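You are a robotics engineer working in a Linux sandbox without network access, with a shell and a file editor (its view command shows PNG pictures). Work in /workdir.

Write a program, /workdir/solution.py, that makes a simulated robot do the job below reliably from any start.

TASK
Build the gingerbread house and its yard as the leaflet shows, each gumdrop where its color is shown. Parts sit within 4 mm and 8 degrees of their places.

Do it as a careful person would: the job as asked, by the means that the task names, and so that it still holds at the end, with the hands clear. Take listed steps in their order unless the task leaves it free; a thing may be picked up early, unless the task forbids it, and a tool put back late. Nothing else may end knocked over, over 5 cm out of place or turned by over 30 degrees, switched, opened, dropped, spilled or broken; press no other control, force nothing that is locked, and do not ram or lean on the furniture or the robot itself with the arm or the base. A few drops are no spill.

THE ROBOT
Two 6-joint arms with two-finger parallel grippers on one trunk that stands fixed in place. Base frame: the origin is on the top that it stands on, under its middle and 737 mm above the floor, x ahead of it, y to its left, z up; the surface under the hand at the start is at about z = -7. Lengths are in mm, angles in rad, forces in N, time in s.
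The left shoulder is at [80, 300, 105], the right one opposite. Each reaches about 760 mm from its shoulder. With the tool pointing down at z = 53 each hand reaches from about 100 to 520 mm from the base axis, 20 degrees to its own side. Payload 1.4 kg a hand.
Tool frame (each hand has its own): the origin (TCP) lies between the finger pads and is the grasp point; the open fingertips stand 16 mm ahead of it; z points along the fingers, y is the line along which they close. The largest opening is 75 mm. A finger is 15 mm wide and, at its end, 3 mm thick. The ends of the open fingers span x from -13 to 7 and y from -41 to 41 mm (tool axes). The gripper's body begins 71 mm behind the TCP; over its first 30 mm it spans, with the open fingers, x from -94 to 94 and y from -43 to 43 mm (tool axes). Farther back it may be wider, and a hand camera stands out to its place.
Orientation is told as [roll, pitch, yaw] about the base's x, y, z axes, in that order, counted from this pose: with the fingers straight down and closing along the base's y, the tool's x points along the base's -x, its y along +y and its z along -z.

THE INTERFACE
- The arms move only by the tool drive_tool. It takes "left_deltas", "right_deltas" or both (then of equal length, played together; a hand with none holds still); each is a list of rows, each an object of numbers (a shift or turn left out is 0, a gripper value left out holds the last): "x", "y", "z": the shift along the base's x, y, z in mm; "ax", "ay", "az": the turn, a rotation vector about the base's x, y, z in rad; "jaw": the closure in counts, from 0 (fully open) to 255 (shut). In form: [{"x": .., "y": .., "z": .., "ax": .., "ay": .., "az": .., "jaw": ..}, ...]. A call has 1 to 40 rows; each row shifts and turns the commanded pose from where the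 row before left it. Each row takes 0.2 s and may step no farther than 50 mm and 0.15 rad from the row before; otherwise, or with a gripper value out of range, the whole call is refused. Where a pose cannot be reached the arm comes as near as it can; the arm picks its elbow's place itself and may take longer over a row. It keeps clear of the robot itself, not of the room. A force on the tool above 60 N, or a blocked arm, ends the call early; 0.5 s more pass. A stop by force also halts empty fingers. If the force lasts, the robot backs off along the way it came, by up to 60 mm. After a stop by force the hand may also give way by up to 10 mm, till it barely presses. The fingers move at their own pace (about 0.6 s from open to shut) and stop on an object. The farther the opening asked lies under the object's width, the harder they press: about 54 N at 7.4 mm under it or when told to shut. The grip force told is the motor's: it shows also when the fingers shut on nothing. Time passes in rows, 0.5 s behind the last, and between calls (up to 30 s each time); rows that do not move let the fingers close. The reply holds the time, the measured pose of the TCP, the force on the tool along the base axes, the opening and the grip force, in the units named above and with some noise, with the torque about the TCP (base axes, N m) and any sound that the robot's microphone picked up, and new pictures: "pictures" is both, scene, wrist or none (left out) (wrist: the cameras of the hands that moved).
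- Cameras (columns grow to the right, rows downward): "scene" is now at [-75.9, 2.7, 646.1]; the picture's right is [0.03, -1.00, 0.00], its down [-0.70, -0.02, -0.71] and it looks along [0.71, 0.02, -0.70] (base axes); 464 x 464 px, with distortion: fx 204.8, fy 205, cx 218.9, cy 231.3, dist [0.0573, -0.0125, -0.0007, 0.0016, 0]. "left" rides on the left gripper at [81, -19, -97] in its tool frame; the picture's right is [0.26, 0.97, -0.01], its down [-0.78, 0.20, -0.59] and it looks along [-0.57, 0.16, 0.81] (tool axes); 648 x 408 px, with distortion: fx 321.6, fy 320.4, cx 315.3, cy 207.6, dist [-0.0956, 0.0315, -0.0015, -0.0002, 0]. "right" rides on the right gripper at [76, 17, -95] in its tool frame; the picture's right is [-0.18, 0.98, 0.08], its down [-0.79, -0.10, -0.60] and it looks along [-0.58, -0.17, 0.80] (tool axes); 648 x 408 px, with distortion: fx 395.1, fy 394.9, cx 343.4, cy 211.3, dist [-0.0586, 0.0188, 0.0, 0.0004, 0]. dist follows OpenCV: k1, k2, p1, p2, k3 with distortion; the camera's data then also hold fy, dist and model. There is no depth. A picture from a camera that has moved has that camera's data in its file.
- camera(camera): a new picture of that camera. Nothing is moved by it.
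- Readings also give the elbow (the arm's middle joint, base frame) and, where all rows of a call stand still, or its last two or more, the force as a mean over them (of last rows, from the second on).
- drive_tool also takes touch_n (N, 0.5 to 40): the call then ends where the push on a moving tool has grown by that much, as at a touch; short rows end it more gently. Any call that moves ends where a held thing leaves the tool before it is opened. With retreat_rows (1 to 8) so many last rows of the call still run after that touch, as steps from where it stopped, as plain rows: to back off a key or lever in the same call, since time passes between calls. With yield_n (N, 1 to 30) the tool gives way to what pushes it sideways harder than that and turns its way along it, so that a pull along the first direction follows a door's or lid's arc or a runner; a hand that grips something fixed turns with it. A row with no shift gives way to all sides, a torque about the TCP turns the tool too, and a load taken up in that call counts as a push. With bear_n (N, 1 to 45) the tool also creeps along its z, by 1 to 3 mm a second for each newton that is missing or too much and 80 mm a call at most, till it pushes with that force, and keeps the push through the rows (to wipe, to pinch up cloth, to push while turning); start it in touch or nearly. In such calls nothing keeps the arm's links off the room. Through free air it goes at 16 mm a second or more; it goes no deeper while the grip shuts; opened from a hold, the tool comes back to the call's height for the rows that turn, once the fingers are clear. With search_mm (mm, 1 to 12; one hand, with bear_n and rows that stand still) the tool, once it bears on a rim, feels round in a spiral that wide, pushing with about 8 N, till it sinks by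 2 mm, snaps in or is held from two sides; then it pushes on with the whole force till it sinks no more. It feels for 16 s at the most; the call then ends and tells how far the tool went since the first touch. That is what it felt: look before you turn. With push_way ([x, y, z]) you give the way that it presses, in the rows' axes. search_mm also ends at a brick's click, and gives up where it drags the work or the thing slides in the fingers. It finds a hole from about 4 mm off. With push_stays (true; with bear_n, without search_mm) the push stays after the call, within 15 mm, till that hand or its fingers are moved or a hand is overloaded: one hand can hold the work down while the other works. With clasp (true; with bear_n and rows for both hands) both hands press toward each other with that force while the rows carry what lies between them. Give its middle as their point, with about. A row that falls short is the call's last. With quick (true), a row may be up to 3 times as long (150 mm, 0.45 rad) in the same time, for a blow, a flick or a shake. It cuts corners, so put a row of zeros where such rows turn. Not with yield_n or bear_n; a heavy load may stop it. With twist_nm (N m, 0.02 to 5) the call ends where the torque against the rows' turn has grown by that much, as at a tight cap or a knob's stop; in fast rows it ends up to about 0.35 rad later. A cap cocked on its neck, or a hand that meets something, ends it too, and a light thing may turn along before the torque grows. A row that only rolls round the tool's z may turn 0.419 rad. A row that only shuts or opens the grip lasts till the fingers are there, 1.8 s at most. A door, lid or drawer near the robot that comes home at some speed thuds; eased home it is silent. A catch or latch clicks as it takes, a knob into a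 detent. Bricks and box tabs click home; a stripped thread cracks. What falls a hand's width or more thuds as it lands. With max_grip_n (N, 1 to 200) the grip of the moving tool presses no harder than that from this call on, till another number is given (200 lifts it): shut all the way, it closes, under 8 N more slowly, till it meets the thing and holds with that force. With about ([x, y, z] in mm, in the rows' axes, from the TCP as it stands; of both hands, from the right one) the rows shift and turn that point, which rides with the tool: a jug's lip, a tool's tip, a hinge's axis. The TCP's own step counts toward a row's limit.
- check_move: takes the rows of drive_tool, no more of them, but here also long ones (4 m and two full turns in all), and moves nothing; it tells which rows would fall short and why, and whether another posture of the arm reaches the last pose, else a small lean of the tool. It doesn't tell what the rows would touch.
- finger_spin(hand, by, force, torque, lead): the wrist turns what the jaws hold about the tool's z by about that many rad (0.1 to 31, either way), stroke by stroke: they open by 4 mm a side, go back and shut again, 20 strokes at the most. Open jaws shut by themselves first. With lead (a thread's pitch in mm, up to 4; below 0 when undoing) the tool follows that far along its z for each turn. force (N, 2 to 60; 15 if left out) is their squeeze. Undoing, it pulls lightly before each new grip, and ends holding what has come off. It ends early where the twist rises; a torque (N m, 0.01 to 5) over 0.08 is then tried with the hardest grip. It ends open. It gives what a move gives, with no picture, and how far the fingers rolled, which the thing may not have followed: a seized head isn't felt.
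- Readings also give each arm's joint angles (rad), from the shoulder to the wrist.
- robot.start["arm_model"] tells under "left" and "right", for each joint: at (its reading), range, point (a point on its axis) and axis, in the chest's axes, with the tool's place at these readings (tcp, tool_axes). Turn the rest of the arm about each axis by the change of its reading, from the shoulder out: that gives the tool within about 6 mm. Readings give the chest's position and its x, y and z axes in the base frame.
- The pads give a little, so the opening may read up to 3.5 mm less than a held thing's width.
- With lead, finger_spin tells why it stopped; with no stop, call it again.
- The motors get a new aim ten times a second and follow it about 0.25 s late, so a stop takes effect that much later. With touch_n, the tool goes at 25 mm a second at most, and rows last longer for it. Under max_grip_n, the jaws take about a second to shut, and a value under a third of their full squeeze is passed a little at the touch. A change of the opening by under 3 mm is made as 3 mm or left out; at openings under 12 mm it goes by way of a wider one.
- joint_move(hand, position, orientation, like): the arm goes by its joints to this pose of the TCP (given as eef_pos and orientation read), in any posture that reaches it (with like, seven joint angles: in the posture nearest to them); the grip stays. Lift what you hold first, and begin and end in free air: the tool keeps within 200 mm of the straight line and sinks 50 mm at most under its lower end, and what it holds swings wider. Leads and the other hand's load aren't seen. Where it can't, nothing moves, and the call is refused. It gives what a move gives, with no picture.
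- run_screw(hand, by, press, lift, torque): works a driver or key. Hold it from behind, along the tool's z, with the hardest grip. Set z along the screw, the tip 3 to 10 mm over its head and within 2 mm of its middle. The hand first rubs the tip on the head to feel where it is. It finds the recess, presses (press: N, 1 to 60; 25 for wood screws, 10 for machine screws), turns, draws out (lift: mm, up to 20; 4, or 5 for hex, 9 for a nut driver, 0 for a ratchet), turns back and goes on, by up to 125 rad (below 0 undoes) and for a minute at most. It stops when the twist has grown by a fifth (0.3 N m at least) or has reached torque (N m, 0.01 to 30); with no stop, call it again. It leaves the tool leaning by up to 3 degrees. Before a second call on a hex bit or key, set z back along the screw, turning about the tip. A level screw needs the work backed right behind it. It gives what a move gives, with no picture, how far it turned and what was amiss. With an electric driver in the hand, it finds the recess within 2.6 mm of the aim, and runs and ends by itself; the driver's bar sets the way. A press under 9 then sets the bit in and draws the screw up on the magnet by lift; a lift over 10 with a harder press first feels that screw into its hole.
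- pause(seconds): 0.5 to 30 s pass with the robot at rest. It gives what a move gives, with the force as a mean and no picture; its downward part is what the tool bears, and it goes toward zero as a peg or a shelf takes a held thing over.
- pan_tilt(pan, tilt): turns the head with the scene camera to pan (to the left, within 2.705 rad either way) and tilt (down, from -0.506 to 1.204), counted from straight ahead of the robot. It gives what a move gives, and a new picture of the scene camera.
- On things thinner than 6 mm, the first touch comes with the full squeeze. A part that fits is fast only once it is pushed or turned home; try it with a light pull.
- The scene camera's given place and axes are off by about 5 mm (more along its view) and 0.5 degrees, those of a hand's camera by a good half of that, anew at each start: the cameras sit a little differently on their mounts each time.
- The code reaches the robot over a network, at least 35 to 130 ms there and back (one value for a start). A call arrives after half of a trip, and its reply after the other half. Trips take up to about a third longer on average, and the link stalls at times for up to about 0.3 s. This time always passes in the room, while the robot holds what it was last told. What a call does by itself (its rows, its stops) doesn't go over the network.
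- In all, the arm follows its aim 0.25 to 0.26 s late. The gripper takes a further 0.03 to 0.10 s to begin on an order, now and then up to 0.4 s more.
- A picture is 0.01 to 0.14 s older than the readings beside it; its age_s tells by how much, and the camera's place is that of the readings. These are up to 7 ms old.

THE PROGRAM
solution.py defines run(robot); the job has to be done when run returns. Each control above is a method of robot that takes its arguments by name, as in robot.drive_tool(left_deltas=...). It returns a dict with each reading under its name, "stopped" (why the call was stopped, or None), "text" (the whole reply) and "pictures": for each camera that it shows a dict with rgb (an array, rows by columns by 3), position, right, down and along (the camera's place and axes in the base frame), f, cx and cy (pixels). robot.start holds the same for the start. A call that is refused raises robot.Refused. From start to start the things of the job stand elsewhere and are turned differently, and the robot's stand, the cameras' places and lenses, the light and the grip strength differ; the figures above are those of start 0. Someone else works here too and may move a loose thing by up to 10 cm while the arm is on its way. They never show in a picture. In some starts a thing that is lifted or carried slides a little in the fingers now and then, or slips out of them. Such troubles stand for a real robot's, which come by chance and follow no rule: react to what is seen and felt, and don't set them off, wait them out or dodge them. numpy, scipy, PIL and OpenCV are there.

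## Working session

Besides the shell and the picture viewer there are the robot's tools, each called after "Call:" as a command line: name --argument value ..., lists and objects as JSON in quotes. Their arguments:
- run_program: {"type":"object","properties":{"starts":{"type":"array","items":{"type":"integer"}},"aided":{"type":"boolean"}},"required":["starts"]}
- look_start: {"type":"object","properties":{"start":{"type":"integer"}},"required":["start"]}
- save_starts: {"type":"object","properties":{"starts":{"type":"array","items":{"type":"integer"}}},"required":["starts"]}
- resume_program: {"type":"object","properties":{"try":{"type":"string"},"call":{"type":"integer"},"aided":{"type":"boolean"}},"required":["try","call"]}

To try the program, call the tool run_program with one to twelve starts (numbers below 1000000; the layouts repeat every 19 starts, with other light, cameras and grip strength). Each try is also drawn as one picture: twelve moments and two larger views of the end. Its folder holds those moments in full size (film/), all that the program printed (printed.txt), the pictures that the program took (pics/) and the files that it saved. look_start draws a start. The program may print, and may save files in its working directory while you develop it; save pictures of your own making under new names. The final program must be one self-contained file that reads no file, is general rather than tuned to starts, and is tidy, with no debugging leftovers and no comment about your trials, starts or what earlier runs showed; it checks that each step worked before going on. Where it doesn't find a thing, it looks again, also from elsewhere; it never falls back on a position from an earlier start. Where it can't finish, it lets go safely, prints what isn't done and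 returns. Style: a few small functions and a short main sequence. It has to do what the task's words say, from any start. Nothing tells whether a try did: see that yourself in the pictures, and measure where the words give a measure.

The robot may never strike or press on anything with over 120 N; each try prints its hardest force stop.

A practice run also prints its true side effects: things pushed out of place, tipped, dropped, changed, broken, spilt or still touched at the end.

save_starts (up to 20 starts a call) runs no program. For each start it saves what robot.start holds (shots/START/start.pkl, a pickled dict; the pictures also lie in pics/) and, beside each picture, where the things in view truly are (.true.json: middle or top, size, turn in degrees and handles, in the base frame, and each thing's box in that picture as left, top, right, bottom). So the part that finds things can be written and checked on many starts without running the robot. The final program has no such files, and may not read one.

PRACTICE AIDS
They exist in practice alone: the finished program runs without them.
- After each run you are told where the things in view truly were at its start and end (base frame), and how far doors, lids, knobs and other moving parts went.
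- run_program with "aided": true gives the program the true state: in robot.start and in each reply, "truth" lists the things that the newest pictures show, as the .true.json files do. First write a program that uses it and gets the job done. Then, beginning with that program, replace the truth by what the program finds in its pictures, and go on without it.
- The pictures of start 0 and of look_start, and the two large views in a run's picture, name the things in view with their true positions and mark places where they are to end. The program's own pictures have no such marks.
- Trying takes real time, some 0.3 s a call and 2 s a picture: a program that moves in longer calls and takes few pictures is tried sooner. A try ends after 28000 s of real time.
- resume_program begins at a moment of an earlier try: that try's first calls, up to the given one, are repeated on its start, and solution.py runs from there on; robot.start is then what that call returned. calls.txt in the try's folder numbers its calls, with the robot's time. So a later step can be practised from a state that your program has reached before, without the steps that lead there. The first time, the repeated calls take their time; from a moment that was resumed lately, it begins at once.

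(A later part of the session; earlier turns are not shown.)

```bash
cd /workdir && ls && cat src/50_arm.py
```

```text
dev
exp
mk.sh
old
pics
runs
shots
solution.py
src
start0
tmp
# ---------------------------------------------------------------- an arm

# Cross-sections of a finger in the tool's frame: z, the two ends in x, and the thickness.
FINGER = np.array([(16, 5, -8, 2.8), (0, 6, -23, 4.8), (-22, 7, -44, 11.5), (-36, 7.5, -62, 16.5),
                   (-48, 8, -92, 21), (-62, 8, -94, 23)])
PALM = grid((4, -94), (-42, 42), (-63, -100))
PARKED = np.array([0.15, -0.3, -0.05, -0.3, 0, 0])
MOST_TRIM = np.repeat((9, 0.06), 3)
LOOSENED = "the held thing left the tool"


def finger_balls():
    """Balls (x, y, z, radius) that fill a finger whose pad lies at y = 0."""
    balls, z = [], 14.4
    while z > -62:
        rear, front, thickness = (np.interp(-z, -FINGER[:, 0], column) for column in FINGER.T[1:])
        radius = thickness / 2
        count = int((rear - front - thickness) / (radius + 2)) + 2
        balls += [(x, radius, z, radius) for x in np.linspace(rear - radius, front + radius, count)]
        z -= radius + 2.5
    return np.array(balls)


FINGER_BALLS = finger_balls()
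GUARDS = [Thing(Block(low, high)) for low, high in GUARDED]
LINK_BALLS = {1: grid([0], [0], np.arange(0, 265, 44), [42]),
              2: np.linspace((20, 0, 60, 44), (245, 0, 60, 44), 6),
              3: np.array([(0, 0, -37, 48), (0, 0, -74, 48), (50, 0, -70, 52)]),
              6: np.r_[grid((-14, -34, -56, -76), (-26, -9, 9, 26), [-80], [21]), grid([-44], [0], (-112, -140), [34])]}


class Arm:
    """One arm: its calibration against the cake board, its readings and its moves."""

    def __init__(self, robot, side, cake_pose):
        self.robot, self.side, self.reply = robot, side, robot.start
        self.parked = PARKED * (1 if side == "left" else (-1, 1, 1, 1, 1, 1))
        self.shoulder = pose(robot.start["chest position"] + robot.start["arm_model"][side]["point"][0] * (X + Y))
        self.aim = self.tool_reading()
        self.joints = self.meant = self.joints_read(self.aim)
        self.play, self.trimmed = 0.0, np.zeros(6)
        self.given_mount = inv(self.aim) @ View(robot.start["pictures"][side]).reading
        self.given_base = inv(cake_pose @ turned(Y, 0.017))
        self.sightings, self.failed = [], []
        self.held, self.grip, self.width = None, np.eye(4), 0.0
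        self.cast, self.backdrop = np.zeros(3), None
        self.adopt(np.zeros(7), np.zeros(18))

    def adopt(self, shared, own):
        """Take over the errors that both arms share (cake pose, scale) and its own (base, camera, joints)."""
        self.shared, self.own, self.per_mm, self.offsets = shared, own, 1 / (1 + shared[6]), own[12:]
        self.base = pose(shared[:3], shared[3:6]) @ self.given_base @ pose(own[:3], own[3:6]) @ self.shoulder
        self.mount = sized(self.given_mount @ pose(own[6:9], own[9:12]), self.per_mm)

    def tool_reading(self):
        turn = Rotation.from_euler("xyz", self.reply[self.side + "_orientation"]).as_rotvec()
        return pose(self.reply[self.side + "_eef_pos"], turn) @ FINGERS_DOWN

    def joints_read(self, reading):
        return joint_angles(inv(self.shoulder) @ reading)[0]

    def frames(self, joints):
        """Where the joints and the tool truly are at these readings."""
        return sized(self.base @ link_frames(joints + self.offsets + sag(joints)), self.per_mm)

    def reach(self, tools):
        """About which readings put the tool at these poses, and the margin to the arm's limits there."""
        joints, margin = joint_angles(inv(self.base) @ sized(tools, 1 / self.per_mm))
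        joints = joints - self.offsets
        limits = np.minimum(joints - JOINT_RANGE[0], JOINT_RANGE[1] - joints).min(-1)
        return joints, np.minimum(np.minimum(margin + 0.1, limits), joints[..., 2] + 1.1)

    def reluctance(self, joints):
        """A cost for postures that are like those in which something has just gone wrong."""
        return sum(2 * np.exp(-((joints - each) ** 2).sum(-1) / 0.4) for each in self.failed)

    def joints_for(self, tools):
        joints = self.reach(tools)[0]
        return joints - sag(joints)

    def balls(self, joints, opening, as_read=False):
        """Centres and radii of balls that fill the arm."""
        frames = sized(self.shoulder @ link_frames(joints), self.per_mm) if as_read else self.frames(joints)
        camera = np.linspace((*(self.mount[:3, 3] - 14 * self.mount[:3, 2]) / self.per_mm, 25), (0, 0, -115, 10), 4)
        groups = [(frames[..., link, :, :], balls) for link, balls in (*LINK_BALLS.items(), (6, camera))]
        for side in (1, -1):
            pad = frames[..., 6, :, :] @ pose(np.multiply.outer(side * self.per_mm * opening / 2, Y))
            groups.append((pad, FINGER_BALLS * (1, side, 1, 1)))
        return (np.concatenate([carry(frame, balls[:, :3] * self.per_mm) for frame, balls in groups], -2),
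                np.concatenate([balls[:, 3] * self.per_mm for _, balls in groups]))

    def stand(self):
        """The trunk and this arm's foot."""
        frame = sized(self.base @ inv(self.shoulder), self.per_mm)
        return [Thing(Block(*box * self.per_mm), frame) for box in (*TRUNK, *FOOT + self.shoulder[1, 3] * Y)]

    def gap_to_robot(self, joints, opening):
        """How near the arm comes to itself or to the robot's body, as the robot reckons it: by the bare readings."""
        centres, radii = (each / self.per_mm for each in self.balls(joints, opening, as_read=True))
        hand_to_upper_arm = norm(centres[..., 16:38, None, :] - centres[..., None, :7, :], axis=-1) - radii[16:38, None] - radii[:7]
        return np.minimum(hand_to_upper_arm.min((-1, -2)), clearance(GUARDS, centres[..., 3:, :], radii[3:], 30))

    def body(self, joints):
        """Balls that fill the arm and what it holds."""
        centres, radii = self.balls(joints, self.opening)
        if self.held:
            load = carry(self.frames(joints)[..., 6, :, :] @ self.grip, self.held.shape.skin[:150, :3])
            return np.concatenate([centres, load], -2), np.pad(radii, (0, load.shape[-2]), constant_values=2)
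        return centres, radii

    def as_thing(self, joints, swell=1.0):
        centres, radii = self.balls(joints, self.opening)
        return Thing(Balls(centres, swell * radii))

    def hulls(self):
        """Corners of convex bodies that make up the hand and the forearm as they stand now."""
        frames = self.frames(self.true_joints)
        for side in (1, -1):
            sections = [grid(ends, side * (self.opening / 2 + np.array([0, thick])), [z]) for z, *ends, thick in FINGER]
            yield from (carry(frames[6], np.r_[pair] * self.per_mm) for pair in zip(sections, sections[1:]))
        yield carry(frames[6], PALM * self.per_mm)
        for link, balls in LINK_BALLS.items():
            yield from (carry(frames[link], ball[:3] + ball[3] * unit(grid(*[(-1, 0, 1)] * 3))) for ball in balls if ball[3] > 30)

    @property
    def true_joints(self):
        return self.joints - self.play * np.eye(6)[0]

    @property
    def tool(self):
        return self.frames(self.true_joints)[6]

    @property
    def opening(self):
        return self.reply[self.side + "_opening"]

    @property
    def grip_force(self):
        return self.reply[self.side + "_grip_force"]

    def note(self, reading):
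        joints = self.joints_read(reading)
        self.play = np.clip(self.play + joints[0] - self.joints[0], -SHOULDER_PLAY, SHOULDER_PLAY)
        self.joints = joints
        if self.held:
            self.held.pose = self.tool @ self.grip

    def add_sighting(self, view, information):
        doubt = inv(information / 2 + 1e-6 * np.eye(6)) + np.diag([0.3] * 3 + [0.001] * 3) ** 2
        self.sightings.append((view.joints, view.pose, np.linalg.cholesky(inv(doubt)).T))

    def misfits(self):
        """By how many standard deviations the calibration misses each measured camera pose."""
        if not self.sightings:
            return np.zeros(0)
        joints, measured, roots = map(np.array, zip(*self.sightings))
        return np.einsum("nij,nj->ni", roots, twist(inv(measured) @ self.frames(joints)[:, 6] @ self.mount)).ravel()

    def picture(self):
        view = View(self.robot.camera(camera=self.side)["pictures"][self.side])
        self.note(view.reading @ inv(self.given_mount))
        view.arm, view.joints, view.pose = self, self.true_joints, self.tool @ self.mount
        view.cast, view.backdrop = self.cast, self.backdrop
        return view

    def send(self, rows):
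        """Play rows of drive_tool; gives the reason if the arm was stopped or fell short."""
        for first in range(0, len(rows), 40):
            before = self.opening
            self.reply = self.robot.drive_tool(**{self.side + "_deltas": rows[first:first + 40]})
            self.note(self.tool_reading())
            stop = self.reply["stopped"] or next((words for words in ("out of reach", "short by") if words in self.reply["text"]), "")
            if stop:
                self.aim, self.trimmed = self.tool_reading(), np.zeros(6)
            if self.held and (self.grip_force < 0.4 or LOOSENED in stop and self.grip_force > 30 and self.opening < before - 0.3):
                part, self.held = self.held, None
                raise Trouble(f"the {part.shape.name} slipped out of the fingers")
            if stop:
                return stop
        return ""

    def rows_for(self, path):
        """Rows that take the joints through a path, leading each by as much as its friction holds it back."""
        lead, leads = np.zeros(6), []
        for change in np.diff(np.r_[[self.true_joints], path], axis=0):
            lead = (lead + 3 * change).clip(-FRICTION_LAG, FRICTION_LAG)
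            leads.append(lead)
        aims = np.r_[[self.aim], self.shoulder @ link_frames(path + leads)[:, 6]]
        return [dict(zip(("x", "y", "z", "ax", "ay", "az"), map(float, step))) for step in step_between(aims[:-1], aims[1:])], aims[-1]

    def follow(self, path):
        """Go through a path, and on from where a light grip has ended the call; False if the arm was stopped."""
        self.meant = path[-1]
        for _ in range(8):
            rows, self.aim = self.rows_for(path)
            stop = self.send(rows + [{}])
            if LOOSENED not in stop:
                break
            path = path[norm(path - self.joints, axis=1).argmin():]
        return not stop

    def trim(self, share):
        """Make up in later moves for a share of what the arm now lies off the place that was meant."""
        meant, reached = self.shoulder @ link_frames(np.array([self.meant, self.true_joints]))[:, 6]
        trimmed = (self.trimmed + share * step_between(meant, reached)).clip(-MOST_TRIM, MOST_TRIM)
        self.aim, self.trimmed = stepped(self.aim, trimmed - self.trimmed), trimmed

    def swing_through(self, stops, pace=1.0):
        """Go through these readings along straight lines in joint space, easing in and out of each."""
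        path = [self.joints]
        for stop in stops:
            tools = link_frames(np.linspace(path[-1], stop, 13))[:, 6]
            steps = step_between(tools[:-1], tools[1:]) * 12
            rows = int(max(norm(steps[:, :3], axis=1).max() / 29, norm(steps[:, 3:], axis=1).max() / 0.09) / pace) + 2
            path.extend(path[-1] + np.outer(0.5 - 0.5 * np.cos(np.pi * np.arange(1, rows + 1) / rows), stop - path[-1]))
        return self.follow(np.array(path[1:]))

    def slide_to(self, tool, stride=8.0):
        """Take the tool to a pose along a straight line."""
        start = self.tool
        step = step_between(start, tool)
        rows = int(max(norm(step[:3]) / stride, norm(step[3:]) / 0.06)) + 1
        return self.follow(self.joints_for(stepped(start, np.linspace(0, step, rows + 1)[1:])))

    def settle(self, tool, tolerance=0.7):
        """Slide to a pose, and make up for the joints' softness till the readings agree with it."""
        for _ in range(5):
            stopped = not self.slide_to(tool)
            miss = norm(step_between(self.tool, tool) * (1, 1, 0.8, 30, 30, 30))
            if stopped or miss > 8:
                raise Trouble(f"the {self.side} hand doesn't get to its place")
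            self.trim(0.3 if miss < 1.5 else 0.6)
            if miss < tolerance or self.reply[self.side + "_wrist_force"][2] > 3:
                break

    def relieve(self):
        """Rise till the fingertips bear on nothing; else they would stick there and then snap shut."""
        for _ in range(6):
            self.send([{}] * 4)
            if self.reply[self.side + "_mean force"][2] < 1.2:
                break
            self.trimmed[2] -= 1.5
            self.send([{"z": 1.5}])

    def set_jaws(self, opening):
        self.send([{"jaw": float(np.clip(255 * (1 - opening / 75), 0, 255))}])

    def squeeze(self, width, force):
        """Shut the fingers a little farther each time, till they press a part of this width with about this force.

        The jaws go by whole millimetres, and would add three if they were left short of what is asked.
        A soft part is first nudged into the middle."""
        nudges = 3 * (force < 3)
        aim = width / self.per_mm - 0.7 - force / 7 + nudges
        for _ in range(5 + nudges):
            aim = self.opening - round(self.opening - aim)
            self.set_jaws(aim + 0.28)
            if self.grip_force >= min(force - 0.7, 9):
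                return 1.5 < self.opening * self.per_mm < width + 2.5
            self.set_jaws(max(self.opening + 4, 13))
            aim -= 0.8
        return False


SHARED_SIGMA = np.r_[[15] * 3, 0.01, 0.01, 0.05, 0.04]
OWN_SIGMA = np.r_[10, 6, 4, [0.005] * 3, [3] * 3, [0.005] * 3, 0.015, 0.01, 0.015, [0.04] * 3]


def calibrate(arms):
    """Fit the cake's pose, the kit's scale and both arms' errors to the camera poses measured so far."""
    def misfit(errors):
        for arm, own in zip(arms, errors[7:].reshape(2, -1)):
            arm.adopt(errors[:7], own)
        return np.concatenate([arm.misfits() for arm in arms])

    errors, sigma = np.r_[arms[0].shared, arms[0].own, arms[1].own], np.r_[SHARED_SIGMA, OWN_SIGMA, OWN_SIGMA]
    for _ in range(2):
        now = misfit(errors)
        slopes = np.transpose([misfit(errors + step) - now for step in np.diag(sigma * 1e-3)]) / (sigma * 1e-3)
        wanted, weights = slopes @ errors - now, np.ones(len(now))
        for _ in range(6):
            errors = solve(slopes, wanted, weights, sigma)[0]
            weights = (1 / (1 + ((slopes @ errors - wanted).reshape(-1, 6) ** 2).mean(1) / 3)).repeat(6)
    return np.sqrt((misfit(errors).reshape(-1, 6) ** 2).mean(1))
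```

```bash
cd /workdir && cat src/80_handle.py src/90_main.py
```

```text
# ---------------------------------------------------------------- taking and putting

def take(bench, part, leg):
    """Grip a part as the leg tells, and lift it."""
    arm = leg.arm
    bench.park(bench.other(arm))
    arm.set_jaws(leg.opening)
    bench.travel(arm, arm.joints_for(backed_off(arm, part.pose @ leg.hold)))
    arm.settle(backed_off(arm, part.pose @ leg.hold) @ pose(4 * Z), 1.5)
    view = bench.picture(arm)
    view.slack = 0.5
    found = Search(part.shape, [view], bench.others(part)).judge(part.pose, (1.5, 1.5, 0.4, 0.003, 0.003, 0.02))
    if found.merit < 0.22 or norm(found.middle - part.middle) > 5:
        raise Trouble(f"the {part.shape.name} isn't where it was")
    part.pose = found.pose
    try:
        for short, tolerance in ((18, 3), (10, 3), (3, 1.5), (0, 0.7)):
            arm.settle(part.pose @ leg.hold @ pose(-short * Z), tolerance)
        arm.relieve()
        if not arm.squeeze(leg.width, HOLDS[part.shape].force):
            raise Trouble(f"the fingers missed the {part.shape.name}")
        arm.held, arm.grip, arm.width = part, inv(leg.hold), leg.width
        arm.settle(sized(leg.lifts[0], 0.5) @ part.pose @ leg.hold, 8)
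    except Trouble:
        let_go(arm, leg.opening)
        raise
    arm.slide_to(leg.lifts[0] @ found.pose @ leg.hold, 6)


def let_go(arm, opening):
    arm.held = None
    arm.set_jaws(opening)
    arm.slide_to(backed_off(arm, arm.tool), 6)


def close_search(bench, part, watchers):
    """A search for a part in new pictures. The chimney's place is reckoned from the ridge, wherever that lies."""
    views = [located(bench, bench.picture(arm)) for arm in watchers]
    for view, ridge in itertools.product(views, bench.parts):
        if part.shape is CHIMNEY and ridge.shape is RIDGE and norm(ridge.middle - part.middle) < 60:
            seen = fit_edges(RIDGE, ridge.pose, [view], bench.others(ridge), (4, 4, 2.5, 0.01, 0.01, 0.01), ridge.pose)
            if seen.fit.quality > 0.35:
                view.pose, view.slack = pose(RIDGE_AT - seen.pose[:3, 3]) @ view.pose, 0.5
    return Search(part.shape, views, bench.others(part))


def refit_grip(search, tool, frame, flat):
    """The best fit for a held part, which may have slid or turned between the pads."""
    def unpinched(frames):
        return barred(search.shape.distance(carry(inv(frames) @ tool, PADS[:, :3])).min(-1) > 1)

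    def demerit(fit):
        change = norm(twist(inv(pads) @ fit.pose @ inv(frame) @ pads) * np.repeat((0.005, 0.6), 3))
        return unpinched(fit.pose) + change - fit.fit.quality - 0.3 * max(fit.match, 0)

    def fits(starts):
        return [search.judge(start, (3, 1.5, 3, askew, 0.04, askew), pads) for start in starts]

    def slipped(shift, count):
        turns = RANDOM.normal(0, 0.25 * Y, (count, 3)) * RANDOM.integers(2, size=(count, 1))
        return pads @ pose(RANDOM.normal(0, (shift, 0, shift), (count, 3)), turns) @ inv(pads) @ frame

    pads, askew = tool @ pose(9 * Z), 0.002 if flat else 0.03
    frames = np.r_[pads @ pose(np.outer((0, 4, 8), -tool[2, :3] * (1, 0, 1))) @ inv(pads) @ frame, slipped(6, 1500)]
    rated = frames[np.argsort(unpinched(frames) - search.rate(frames, 300)[0])[:4]]
    best = min(fits([*frames[:3], *rated]), key=demerit)
    rivals = fits(slipped(2, 50)) if best.fit.quality < 0.42 else []
    return min([best, *rivals], key=lambda fit: demerit(fit) - 0.04 * (fit is best))


def measure_grip(bench, arm, watchers):
    """Correct the pose of the held part, which gives a little in the grip, if the cameras can make it out."""
    give = inv(arm.grip) @ np.diag([1, np.clip(arm.opening * arm.per_mm / arm.width, 0.92, 1), 1, 1]) @ arm.grip
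    found = refit_grip(close_search(bench, arm.held, watchers), arm.tool, arm.held.pose @ give, arm.width < 8)
    if found.likely or found.fit.quality > 0.28:
        arm.held.pose = found.pose @ inv(give)
        arm.grip = inv(arm.tool) @ arm.held.pose


def post_watcher(bench, arm, end):
    """Bring the other hand's camera to where it sees the part go to its end; gives the arms that can see it."""
    watcher, part = bench.other(arm), Thing(arm.held.shape, pose(15 * Z) @ end)
    tool = end @ inv(arm.grip)
    postures = np.r_[[arm.joints], arm.joints_for(np.array([tool, backed_off(arm, tool)]))]
    own_way = unit(part.middle - (tool @ arm.mount)[:3, 3])
    dislike = (hiddenness(part, bench.others(arm.held) + [arm.as_thing(joints) for joints in postures[:2]])
               + 2 * (WAYS @ own_way) ** 2 + 2 * abs(WAYS[:, 2] + 0.65))
    for swell in (1.4, 1.9):
        with suppress(Trouble):
            with bench.avoiding([arm.as_thing(joints, swell) for joints in postures]):
                joints = bench.viewpoint(watcher, part.middle, 170 + 1.3 * norm(part.shape.high - part.shape.middle), dislike)
            bench.travel(watcher, joints)
            if "other arm" not in arm.robot.check_move(**{arm.side + "_deltas": arm.rows_for(postures)[0]})["text"]:
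                return [arm, watcher]
    bench.park(watcher)
    return [arm]


def lower(arm, end):
    """Lower the held part to its end, and wiggle a firmly held one where it catches; True if it got there."""
    def height():
        return arm.held.pose[2, 3] - end[2, 3]

    seat, aside = end @ inv(arm.grip), ground(end[:3, 3]) < 0
    wiggles = [1.0, 2.0] if HOLDS[arm.held.shape].force > 5 else []
    for _ in range(40):
        aim = max(height() - 4, -1.5)
        arm.slide_to(pose(aim * Z) @ seat, 3)
        if height() < 0.3 or aim + 1.5 < height() < 2.8 or aside and aim + 2.8 < height() < 7:
            return True
        if height() < aim + 1.5:
            arm.trim(0.2)
        elif height() > aim + 2.8:
            if not wiggles:
                break
            angles = np.linspace(0, 2 * np.pi, 9)
            arm.follow(arm.joints_for(pose(table(wiggles.pop(0) * np.c_[np.cos(angles), np.sin(angles)], aim)) @ seat))
    return False


def least_rise(arm, tool, opening, things, most):
    """The least lift of the tool that lets the fingers move clear of the things, between the grip and an opening."""
    lifts = pose(np.linspace(0 * Z, most * Z, 7))
    joints = arm.joints_for(lifts @ tool)[:, None].repeat(4, 1)
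    return lifts[clearance(things, *arm.balls(joints, np.linspace(arm.width - 1, opening, 4)), 3.5).min(1).argmax()]


def release(bench, arm, opening, watchers):
    """Let go of the held part; True if it is then seen. If it has clung to a finger, it is held again."""
    part = arm.held
    let_go(arm, opening)
    found = close_search(bench, part, watchers).judge(part.pose, SETTLED)
    part.pose = found.pose
    if found.fit.quality < 0.4:
        arm.slide_to(least_rise(arm, pose(-3 * Z) @ arm.tool, opening, [part], 24) @ arm.tool)
        if arm.squeeze(arm.width, HOLDS[part.shape].force):
            arm.held = part
    return found.likely


def put(bench, arm, end, lift, opening):
    """Set the held part down at a pose, under the eyes of both cameras; True if it is then seen there."""
    part, misses = arm.held, 0
    bench.park(bench.other(arm))
    bench.travel(arm, arm.joints_for(lift @ end @ inv(arm.grip)))
    watchers = post_watcher(bench, arm, end)
    for _ in range(12):
        aim = pose(min(misses, 1) * turned(Z, 2.4 * misses)[:3, 0]) @ end
        hover = pose((HOLDS[part.shape].entry + 3) * Z) @ aim
        measure_grip(bench, arm, watchers)
        aligned = norm(step_between(part.pose, hover)[:3]) < 1.5
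        arm.settle(hover @ inv(arm.grip))
        if aligned:
            if lower(arm, least_rise(arm, aim @ inv(arm.grip), opening, bench.cake, 3) @ aim):
                seen = release(bench, arm, opening, watchers)
                if not arm.held:
                    return seen
            arm.settle(hover @ inv(arm.grip))
            misses += 1
    raise Trouble(f"the {part.shape.name} doesn't go into its place")


def set_aside(bench, arm):
    """Set the held part down on a free spot, just as it is held."""
    part = arm.held
    bench.park(bench.other(arm))
    for stage in stages(bench, part) @ grounded(part.shape, part.pose):
        joints, margins = arm.reach(pose(np.outer((4, 30), Z)) @ stage @ inv(arm.grip))
        if margins.min() > 0.1 and bench.gaps(arm, joints).min() > 0:
            bench.travel(arm, joints[1])
            lower(arm, stage)
            return let_go(arm, arm.opening + 10)


# ---------------------------------------------------------------- the job

BEARS = {GABLE: (WALL, ROOF, RIDGE), WALL: (ROOF,), RIDGE: (CHIMNEY,)}


def sits(part, goal):
    """Whether a part is well at its goal, in one of its symmetric turns."""
    off = inv(goal) @ part.pose
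    cosines = [off[2, 2]] + [abs(off[0, 0])] * (len(HOLDS[part.shape].symmetries) == 2)
    return norm(carry(off, part.shape.middle) - part.shape.middle) < 3.3 and min(cosines) > np.cos(np.radians(7))


def spare_part(bench, place, plan):
    """The nearest of the loose parts that fit a place."""
    spare = [part for part in bench.parts if part.shape is place.kind and all(part is not each.part for each in plan)]
    return min(spare, key=lambda each: norm(each.middle - place.goal[:3, 3]), default=None)


def advance(bench, place, part):
    """Take a part one leg toward its place; True once it is seen to sit there."""
    follow_cake(bench, -1 if part and part.middle[1] < 0 else 1)
    if part is None:
        find_parts(bench, NEAR_BOARD, 6)
    elif place.tries % 5 == 0 or not inspect(bench, part):
        look_again(bench, part)
    elif sits(part, place.goal):
        return True
    else:
        leg = plan_move(bench, part, place.goal)
        take(bench, part, leg)
        return put(bench, leg.arm, leg.end, leg.lifts[1], leg.opening) and sits(part, place.goal)
    return False


def clear_hands(bench):
    """Set down what a hand still holds, and take both hands away."""
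    for arm in sorted(bench.arms * 3, key=lambda each: not each.held):
        with suppress(Trouble):
            if arm.held:
                set_aside(bench, arm)
            bench.park(arm)


def review(bench, plan):
    """Look the work over; a part that doesn't sit any more is loose again, unless it bears another one."""
    views, filled = [], [place for place in plan if place.part]
    with suppress(Trouble):
        follow_cake(bench, 1)
    for point in grid([-60], (70, -70), [20]).repeat(2, 0) + np.outer((0, 90, 0, 90), X):
        with suppress(Trouble):
            views.append(located(bench, overview(bench, point, views)))
    for place in filled:
        found = Search(place.kind, views, bench.others(place.part)).judge(place.part.pose, SETTLED)
        if not (found.likely and sits(found, place.goal)):
            with suppress(Trouble):
                place.done = inspect(bench, place.part) and sits(place.part, place.goal)
        if not place.done and not any(each.kind in BEARS.get(place.kind, ()) for each in filled):
            place.part = None


def build(bench, plan):
    """Fill the places in their order, and look the work over after each mishap and at the end."""
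    while place := next((each for each in plan if not each.part), None):
        place.tries += 1
        if place.tries > 16 or any(arm.held for arm in bench.arms):
            raise Trouble(f"the {place.kind.name} doesn't get to its place")
        part = spare_part(bench, place, plan)
        try:
            place.done = advance(bench, place, part)
        except Trouble as trouble:
            print(f"Trying again: {trouble}.")
            for arm in bench.arms:
                arm.failed.append(arm.meant)
            clear_hands(bench)
            review(bench, plan)
        if place.done:
            place.part = part
            for arm in bench.arms:
                arm.failed.clear()
            if all(each.part for each in plan):
                review(bench, plan)


def run(robot):
    bench, plan = Bench(robot), places(GUMDROPS)
    try:
        survey(bench)
        plan = places(read_leaflet(bench))
        build(bench, plan)
    except (Trouble, robot.Refused) as trouble:
        print(f"Stopped: {trouble}.")
    clear_hands(bench)
    missing = [place.kind.name for place in plan if not place.done]
    print("Not in place: " + ", ".join(missing) + "." if missing else "The house and its yard are built.")
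```

```bash
cd /workdir && ls runs | tail -20 && cat tmp/tr.py && cat exp/dbg.py && cat mk.sh && ls runs/038_start53
```

```text
034_start3
034_start4
034_start53
034_start9
035_start0
036_start1
036_start2
036_start3
036_start5
036_start53
036_start7
037_start53
038_start11
038_start13
038_start14
038_start16
038_start17
038_start18
038_start53
038_start8
import sys,pickle,numpy as np
np.set_printoptions(precision=1,suppress=True,linewidth=200)
D=pickle.load(open(f'/workdir/runs/{sys.argv[1]}/shots.pkl','rb')); side=sys.argv[2]; a,b=map(int,sys.argv[3:5]); name=sys.argv[5] if len(sys.argv)>5 else None
T={s['call']:s for s in D[0]}
for n in range(a,b+1):
    c,tag,kw,r=D[5][n-1]
    if c=='camera': print(n,c,kw,[(t['centre'],t['tilt']) for t in T[n]['truth'] or [] if name and name in t['name']])
    elif c=='drive_tool': print(n,'%.1f'%r['time'],np.array(r[side+'_eef_pos']),np.array(r[side+'_wrist_force']),r[side+'_opening'],r[side+'_grip_force'],(r['stopped'] or '')[:60])


import pickle as _pk, time as _time, builtins as _bi, traceback as _tb
_LOG=open('log.txt','w')
def print(*a):
    _bi.print(_t(),*a,file=_LOG,flush=True)
    if a[0].startswith(('Trying','Stopped','Not in','The house')) and a not in _SEEN: _bi.print(_t(),*a); _SEEN.append(a)
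_SEEN=[]
class Rec:
    def __init__(s, robot): s._r=robot; s.start=s.last=robot.start; s.Refused=robot.Refused; s.n=0; s.tr=[]
    def __getattr__(s,name):
        def f(**kw):
            s.last=r=getattr(s._r,name)(**kw); s.n+=1
            s.tr.append((name,TAG[0],{k:v for k,v in kw.items() if 'deltas' not in k},{k:v for k,v in r.items() if k not in('pictures','truth')}))
            for l in r['text'].split('\n'):
                if 'sound' in l.lower() or 'thud' in l: print('  SOUND',l[:150])
            return r
        return f
np.set_printoptions(precision=1,suppress=True,linewidth=170)
SHOTS=[]; TAG=['cake']; BENCH=None; ROBOT=None
def _t(): return f"[{ROBOT.n}]"
def fmt(s): return '('+' '.join(f'{x:.1f}' for x in s[:3])+' | '+' '.join(f'{x:.1f}' for x in np.degrees(s[3:]))+')'
def _tilt(f): return np.degrees(np.arccos(np.clip(f[2,2],-1,1)))
def _wrap(name,tag=None,after=None):
    f=globals()[name]
    def g(*a,**k):
        old=TAG[0]
        if tag: TAG[0]=tag(*a) if callable(tag) else tag
        try: r=f(*a,**k)
        finally: TAG[0]=old
        if after: after(r,*a)
        return r
    globals()[name]=g
def _meth(cls,name,after):
    f=getattr(cls,name)
    def g(*a,**k):
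        r=f(*a,**k); after(r,*a); return r
    setattr(cls,name,g)
_wrap('find_parts','survey',lambda r,b,*a:print('FOUND',len(b.parts),'pictures',len(SHOTS),b.parts[-1].shape.name,b.parts[-1].middle))
_wrap('read_leaflet','leaflet',lambda r,b:print('leaflet',r))
_wrap('inspect',lambda b,p,*a:'inspect '+p.shape.name)
_wrap('refind',None,lambda r,p,*a:print('INSPECT',p.shape.name,r.middle,'moved %.1f tilt %.0f q%.2f m%.2f'%(norm(r.middle-p.middle),_tilt(r.pose),r.fit.quality,r.match)))
_wrap('follow_cake','follow'); _wrap('cake_shift',None,lambda r,v,*a:print('cake',v.arm.side[0],'q%.2f'%r[0],fmt(r[1]),'trim',*[fmt(a.trimmed) for a in BENCH.arms])); _meth(Bench,'rebase',lambda r,b,s:print('REBASE',fmt(twist(s))))
_wrap('review','check'); _wrap('take',lambda b,p,*a:'take '+p.shape.name); _wrap('put',lambda b,a,*r:'put '+a.held.shape.name)
_wrap('plan_move',None,lambda l,b,p,g:print('  PLAN',l.arm.side,'cost %.1f'%l.cost,'to',l.end[:3,3],'hold',l.hold[:3,3],'tilts %.0f %.0f'%(180-_tilt(p.pose@l.hold),180-_tilt(l.end@l.hold))))
def _sits(r,p,g):
    o=inv(g)@p.pose; d=p.middle-carry(g,p.shape.middle)[0]
    if norm(d)<30: print('  SITS',p.shape.name,r,d,'tilt %.1f yaw %.1f'%(_tilt(o),np.degrees(np.arctan(o[1,0]/o[0,0]))))
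_wrap('sits',None,_sits)
def _b(r,s,*a):
    global BENCH
    BENCH=s
_meth(Bench,'__init__',_b)
def _p(v,arm):
    r=ROBOT.last; o=BENCH.other(arm)
    SHOTS.append(dict(tag=TAG[0],call=ROBOT.n,side=arm.side,picture=r['pictures'][arm.side],pose=v.pose,opening=arm.opening,truth=r.get('truth'),joints=v.joints,ojoints=o.true_joints,oopen=o.opening,parts=[(p.shape.name,p.pose) for p in BENCH.parts]))
    v.index=len(SHOTS)-1
_meth(Arm,'picture',_p)
_meth(Arm,'send',lambda ok,arm,*a: ok and print('  STOP',arm.side,arm.reply['stopped'],[l[:230] for l in arm.reply['text'].split('\n') if not l.startswith(('left_','right_','chest','head','time','truth')) and 'joints allow' not in l]))
_sq=Arm.squeeze
def _s(arm,w,f):
    n=ROBOT.n; r=_sq(arm,w,f); print('   grip',r,'w%.1f'%(w/arm.per_mm),*['%.1f/%.1f'%(t[3][arm.side+'_opening'],t[3][arm.side+'_grip_force']) for t in ROBOT.tr[n::2]]); return r
Arm.squeeze=_s
FITS=[]; QUIET=[0]
def _show(t,s,frame,word):
    print('  ',word,len(s.views),fmt(step_between(frame,t.pose)),f'q{t.fit.quality:.2f} m{t.match:.2f}')
    for v in s.views: SHOTS[v.index].update(pose=v.pose,found=(t.shape.name,t.pose))
def _j(t,s,frame,*a):
    if QUIET[0]: FITS.append((t,s))
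    elif TAG[0].startswith(('take','put','check')): _show(t,s,frame,'judge')
_meth(Search,'judge',_j)
_mg=refit_grip
def refit_grip(s,tool,frame,*a):
    QUIET[0]=1; r=_mg(s,tool,frame,*a); QUIET[0]=0; FITS.clear(); _show(r,s,frame,'held'); return r
_lower=lower
def lower(arm,end,*a):
    f=arm.follow; out=[]
    def g(p,**k):
        r=f(p,**k); out.append(('W' if len(p)>=8 else '')+'%.1f,%.1f,%.1f'%tuple(step_between(end,arm.held.pose)[:3])+'/%.0f'%arm.reply[arm.side+'_wrist_force'][2]); return r
    arm.follow=g
    try: return _lower(arm,end,*a)
    finally: del arm.follow; print('   lower',*out)
_run=run
def run(robot):
    global ROBOT
    ROBOT=Rec(robot)
    try: globals().get('main',_run)(ROBOT)
    except Exception: print('CRASH',_tb.format_exc()); _bi.print('CRASH')
    finally:
        print('END pictures',len(SHOTS),'cpu',round(_time.process_time()),'time',ROBOT.tr[-1][3].get('time'))
        _pk.dump((SHOTS,robot.start,[(a.shared,a.own,a.sightings) for a in BENCH.arms],[(a.cast,a.backdrop) for a in BENCH.arms],[(p.shape.name,p.pose) for p in BENCH.parts],ROBOT.tr),open('shots.pkl','wb'))
#!/bin/bash
cd /workdir; cat src/*.py "$@" > solution.py; python3 -c "import ast;ast.parse(open('/workdir/solution.py').read())"; cat src/*.py > dev/sol.py
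calls.txt
film
film.png
log.txt
pics
printed.txt
shots.pkl
solution.py
```

```bash
cd /workdir && grep -h "grip \(True\|False\) w1[3-7]" runs/038_start*/log.txt runs/036_start53/log.txt | cut -c1-200; sed -n 905,922p runs/038_start53/calls.txt | cut -c1-200
```

```text
[737]    grip True w15.4 17.6/0.0 16.6/0.0 15.8/0.6 15.1/2.9
[782]    grip True w15.4 17.7/0.0 16.6/0.1 15.8/0.0 15.1/2.4
[846]    grip True w15.4 17.1/0.0 16.1/0.1 15.1/0.6 14.8/3.1
[887]    grip True w15.4 17.8/0.1 16.8/0.1 15.8/0.0 15.1/1.9
[295]    grip True w17.6 16.8/11.3
[331]    grip True w17.6 16.3/52.1
[708]    grip True w15.0 16.7/0.1 15.6/0.1 15.0/1.3
[757]    grip True w15.0 16.8/0.0 16.0/0.0 15.1/0.7 14.6/2.7
[797]    grip True w15.0 16.7/0.1 15.6/0.0 15.0/1.4
[838]    grip True w15.0 17.0/0.1 16.0/0.0 15.0/0.5 14.5/2.6
[731]    grip True w15.6 17.4/0.1 16.3/0.0 15.5/1.0 15.2/2.5
[773]    grip True w15.6 17.0/0.0 15.9/0.0 15.5/2.1
[821]    grip True w15.6 17.4/0.1 16.3/0.1 15.5/1.1 15.2/2.6
[862]    grip True w15.6 17.0/0.0 15.9/0.1 15.2/1.9
[745]    grip True w15.6 17.1/0.0 15.9/0.1 15.1/1.7
[793]    grip True w15.6 17.1/0.0 16.2/0.0 15.4/0.6 14.8/3.2
[838]    grip True w15.6 17.7/0.1 16.8/0.0 15.9/0.3 15.1/2.0
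[890]    grip True w15.6 17.1/0.0 16.2/0.2 15.4/0.2 14.8/2.7
[309]    grip True w17.6 17.2/5.9
[347]    grip True w17.6 17.2/7.3
[701]    grip True w15.0 17.2/0.0 16.4/0.0 15.2/0.0 14.8/1.7
[750]    grip True w15.0 16.8/0.0 15.6/0.1 14.8/1.0 14.4/3.0
[789]    grip False w15.0 17.2/0.1 16.4/0.0 15.2/0.1 14.4/0.1 13.6/0.1 12.4/0.0 11.2/0.0 10.4/0.1
[821]    grip True w15.0 17.2/0.0 16.4/0.1 15.2/0.3 14.8/1.6
[858]    grip False w15.0 16.8/0.0 15.6/0.1 14.8/0.0 13.6/0.2 12.8/0.0 11.6/0.1 10.8/0.1 9.6/0.1
[892]    grip True w15.0 16.4/0.0 15.6/0.0 14.8/0.8 14.0/1.9
[711]    grip True w15.4 17.8/0.0 16.8/0.1 15.8/0.0 15.0/1.5
[754]    grip True w15.4 17.0/0.0 16.0/0.0 15.2/1.4
[796]    grip True w15.4 17.2/0.1 16.4/0.1 15.2/0.5 14.8/2.2
[837]    grip True w15.4 17.8/0.1 16.8/0.1 15.8/0.0 15.0/1.4
[792]    grip True w15.6 17.8/0.1 16.8/0.0 16.0/0.1 15.2/1.3
[834]    grip False w15.6 17.2/0.0 16.0/0.0 15.2/0.0 14.0/0.0 13.2/0.0 12.0/0.0 11.0/0.0 10.0/0.1
[858]    grip True w15.6 17.2/0.2 16.2/0.1 15.2/0.1 14.6/1.8
[926]    grip False w15.6 17.2/0.1 16.0/0.2 15.2/0.5 14.6/0.1 13.6/0.1 12.6/0.0 11.6/0.1 10.6/0.1
[980]    grip False w15.6 17.6/0.1 16.6/0.1 15.6/0.1 14.6/0.1 13.6/0.0 12.6/0.0 11.6/0.0 10.6/0.0
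[1023]    grip True w15.6 17.6/0.1 16.6/0.0 15.6/0.1 14.6/0.1 13.8/0.9 12.4/5.3
[1073]    grip False w15.6 17.2/0.2 16.2/0.1 15.2/0.0 14.2/0.1 13.2/0.1 12.2/0.0 11.2/0.3 10.2/0.0
[1127]    grip True w15.6 17.2/0.0 16.2/0.5 15.6/1.5
[1163]    grip False w15.6 17.6/0.2 16.4/0.0 15.6/0.1 14.4/0.0 13.6/0.1 12.4/0.1 11.6/0.1 10.4/0.0
[1188]    grip True w15.6 17.6/0.1 16.4/0.1 15.6/0.0 14.6/1.0 12.8/4.6
[1237]    grip True w15.6 17.8/0.0 16.8/0.1 16.0/0.2 15.2/0.8 14.6/3.1
[699]    grip True w15.7 17.4/0.1 16.2/0.2 15.5/2.0
[748]    grip True w15.7 17.5/0.0 16.5/0.1 15.5/0.6 15.1/2.4
[791]    grip True w15.7 18.1/0.0 17.1/0.1 16.1/0.0 15.3/0.7 14.8/2.7
[836]    grip True w15.7 17.8/0.1 16.8/0.1 15.8/0.3 15.3/1.7
[784]    grip True w15.6 14.8/1.6
[815]    grip False w15.6 14.8/0.0 14.0/0.0 12.8/0.2 12.0/0.0 10.8/0.0
[842]    grip True w15.6 15.2/0.6 14.4/1.9
[886]    grip True w15.6 14.8/1.8
[938]    grip False w15.6 14.8/0.8 14.0/0.2 13.2/0.1 12.0/0.0 11.0/0.0
[1036]    grip True w15.6 14.8/1.6
[1067]    grip False w15.6 14.8/0.1 14.0/0.1 12.8/0.1 12.0/0.0 10.8/0.1
[1097]    grip False w15.6 14.0/0.0 13.2/0.1 12.0/0.0 11.0/0.1 10.2/0.8
[1168]    grip True w15.6 14.2/0.1 13.2/0.9 12.6/2.4
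[1209]    grip True w15.6 15.2/0.6 14.4/2.1
905 1759.5 s drive_tool
906 1760.7 s drive_tool
907 1761.8 s drive_tool
908 1762.8 s drive_tool
909 1763.9 s drive_tool
910 1765.3 s drive_tool
911 1766.4 s drive_tool
912 1767.2 s drive_tool
913 1768.1 s drive_tool
914 1769.4 s drive_tool
915 1770.5 s drive_tool
916 1771.8 s drive_tool
917 1773.3 s drive_tool
918 1774.7 s drive_tool
919 1775.8 s drive_tool
920 1777.1 s drive_tool
921 1778.0 s drive_tool
922 1779.3 s drive_tool
```

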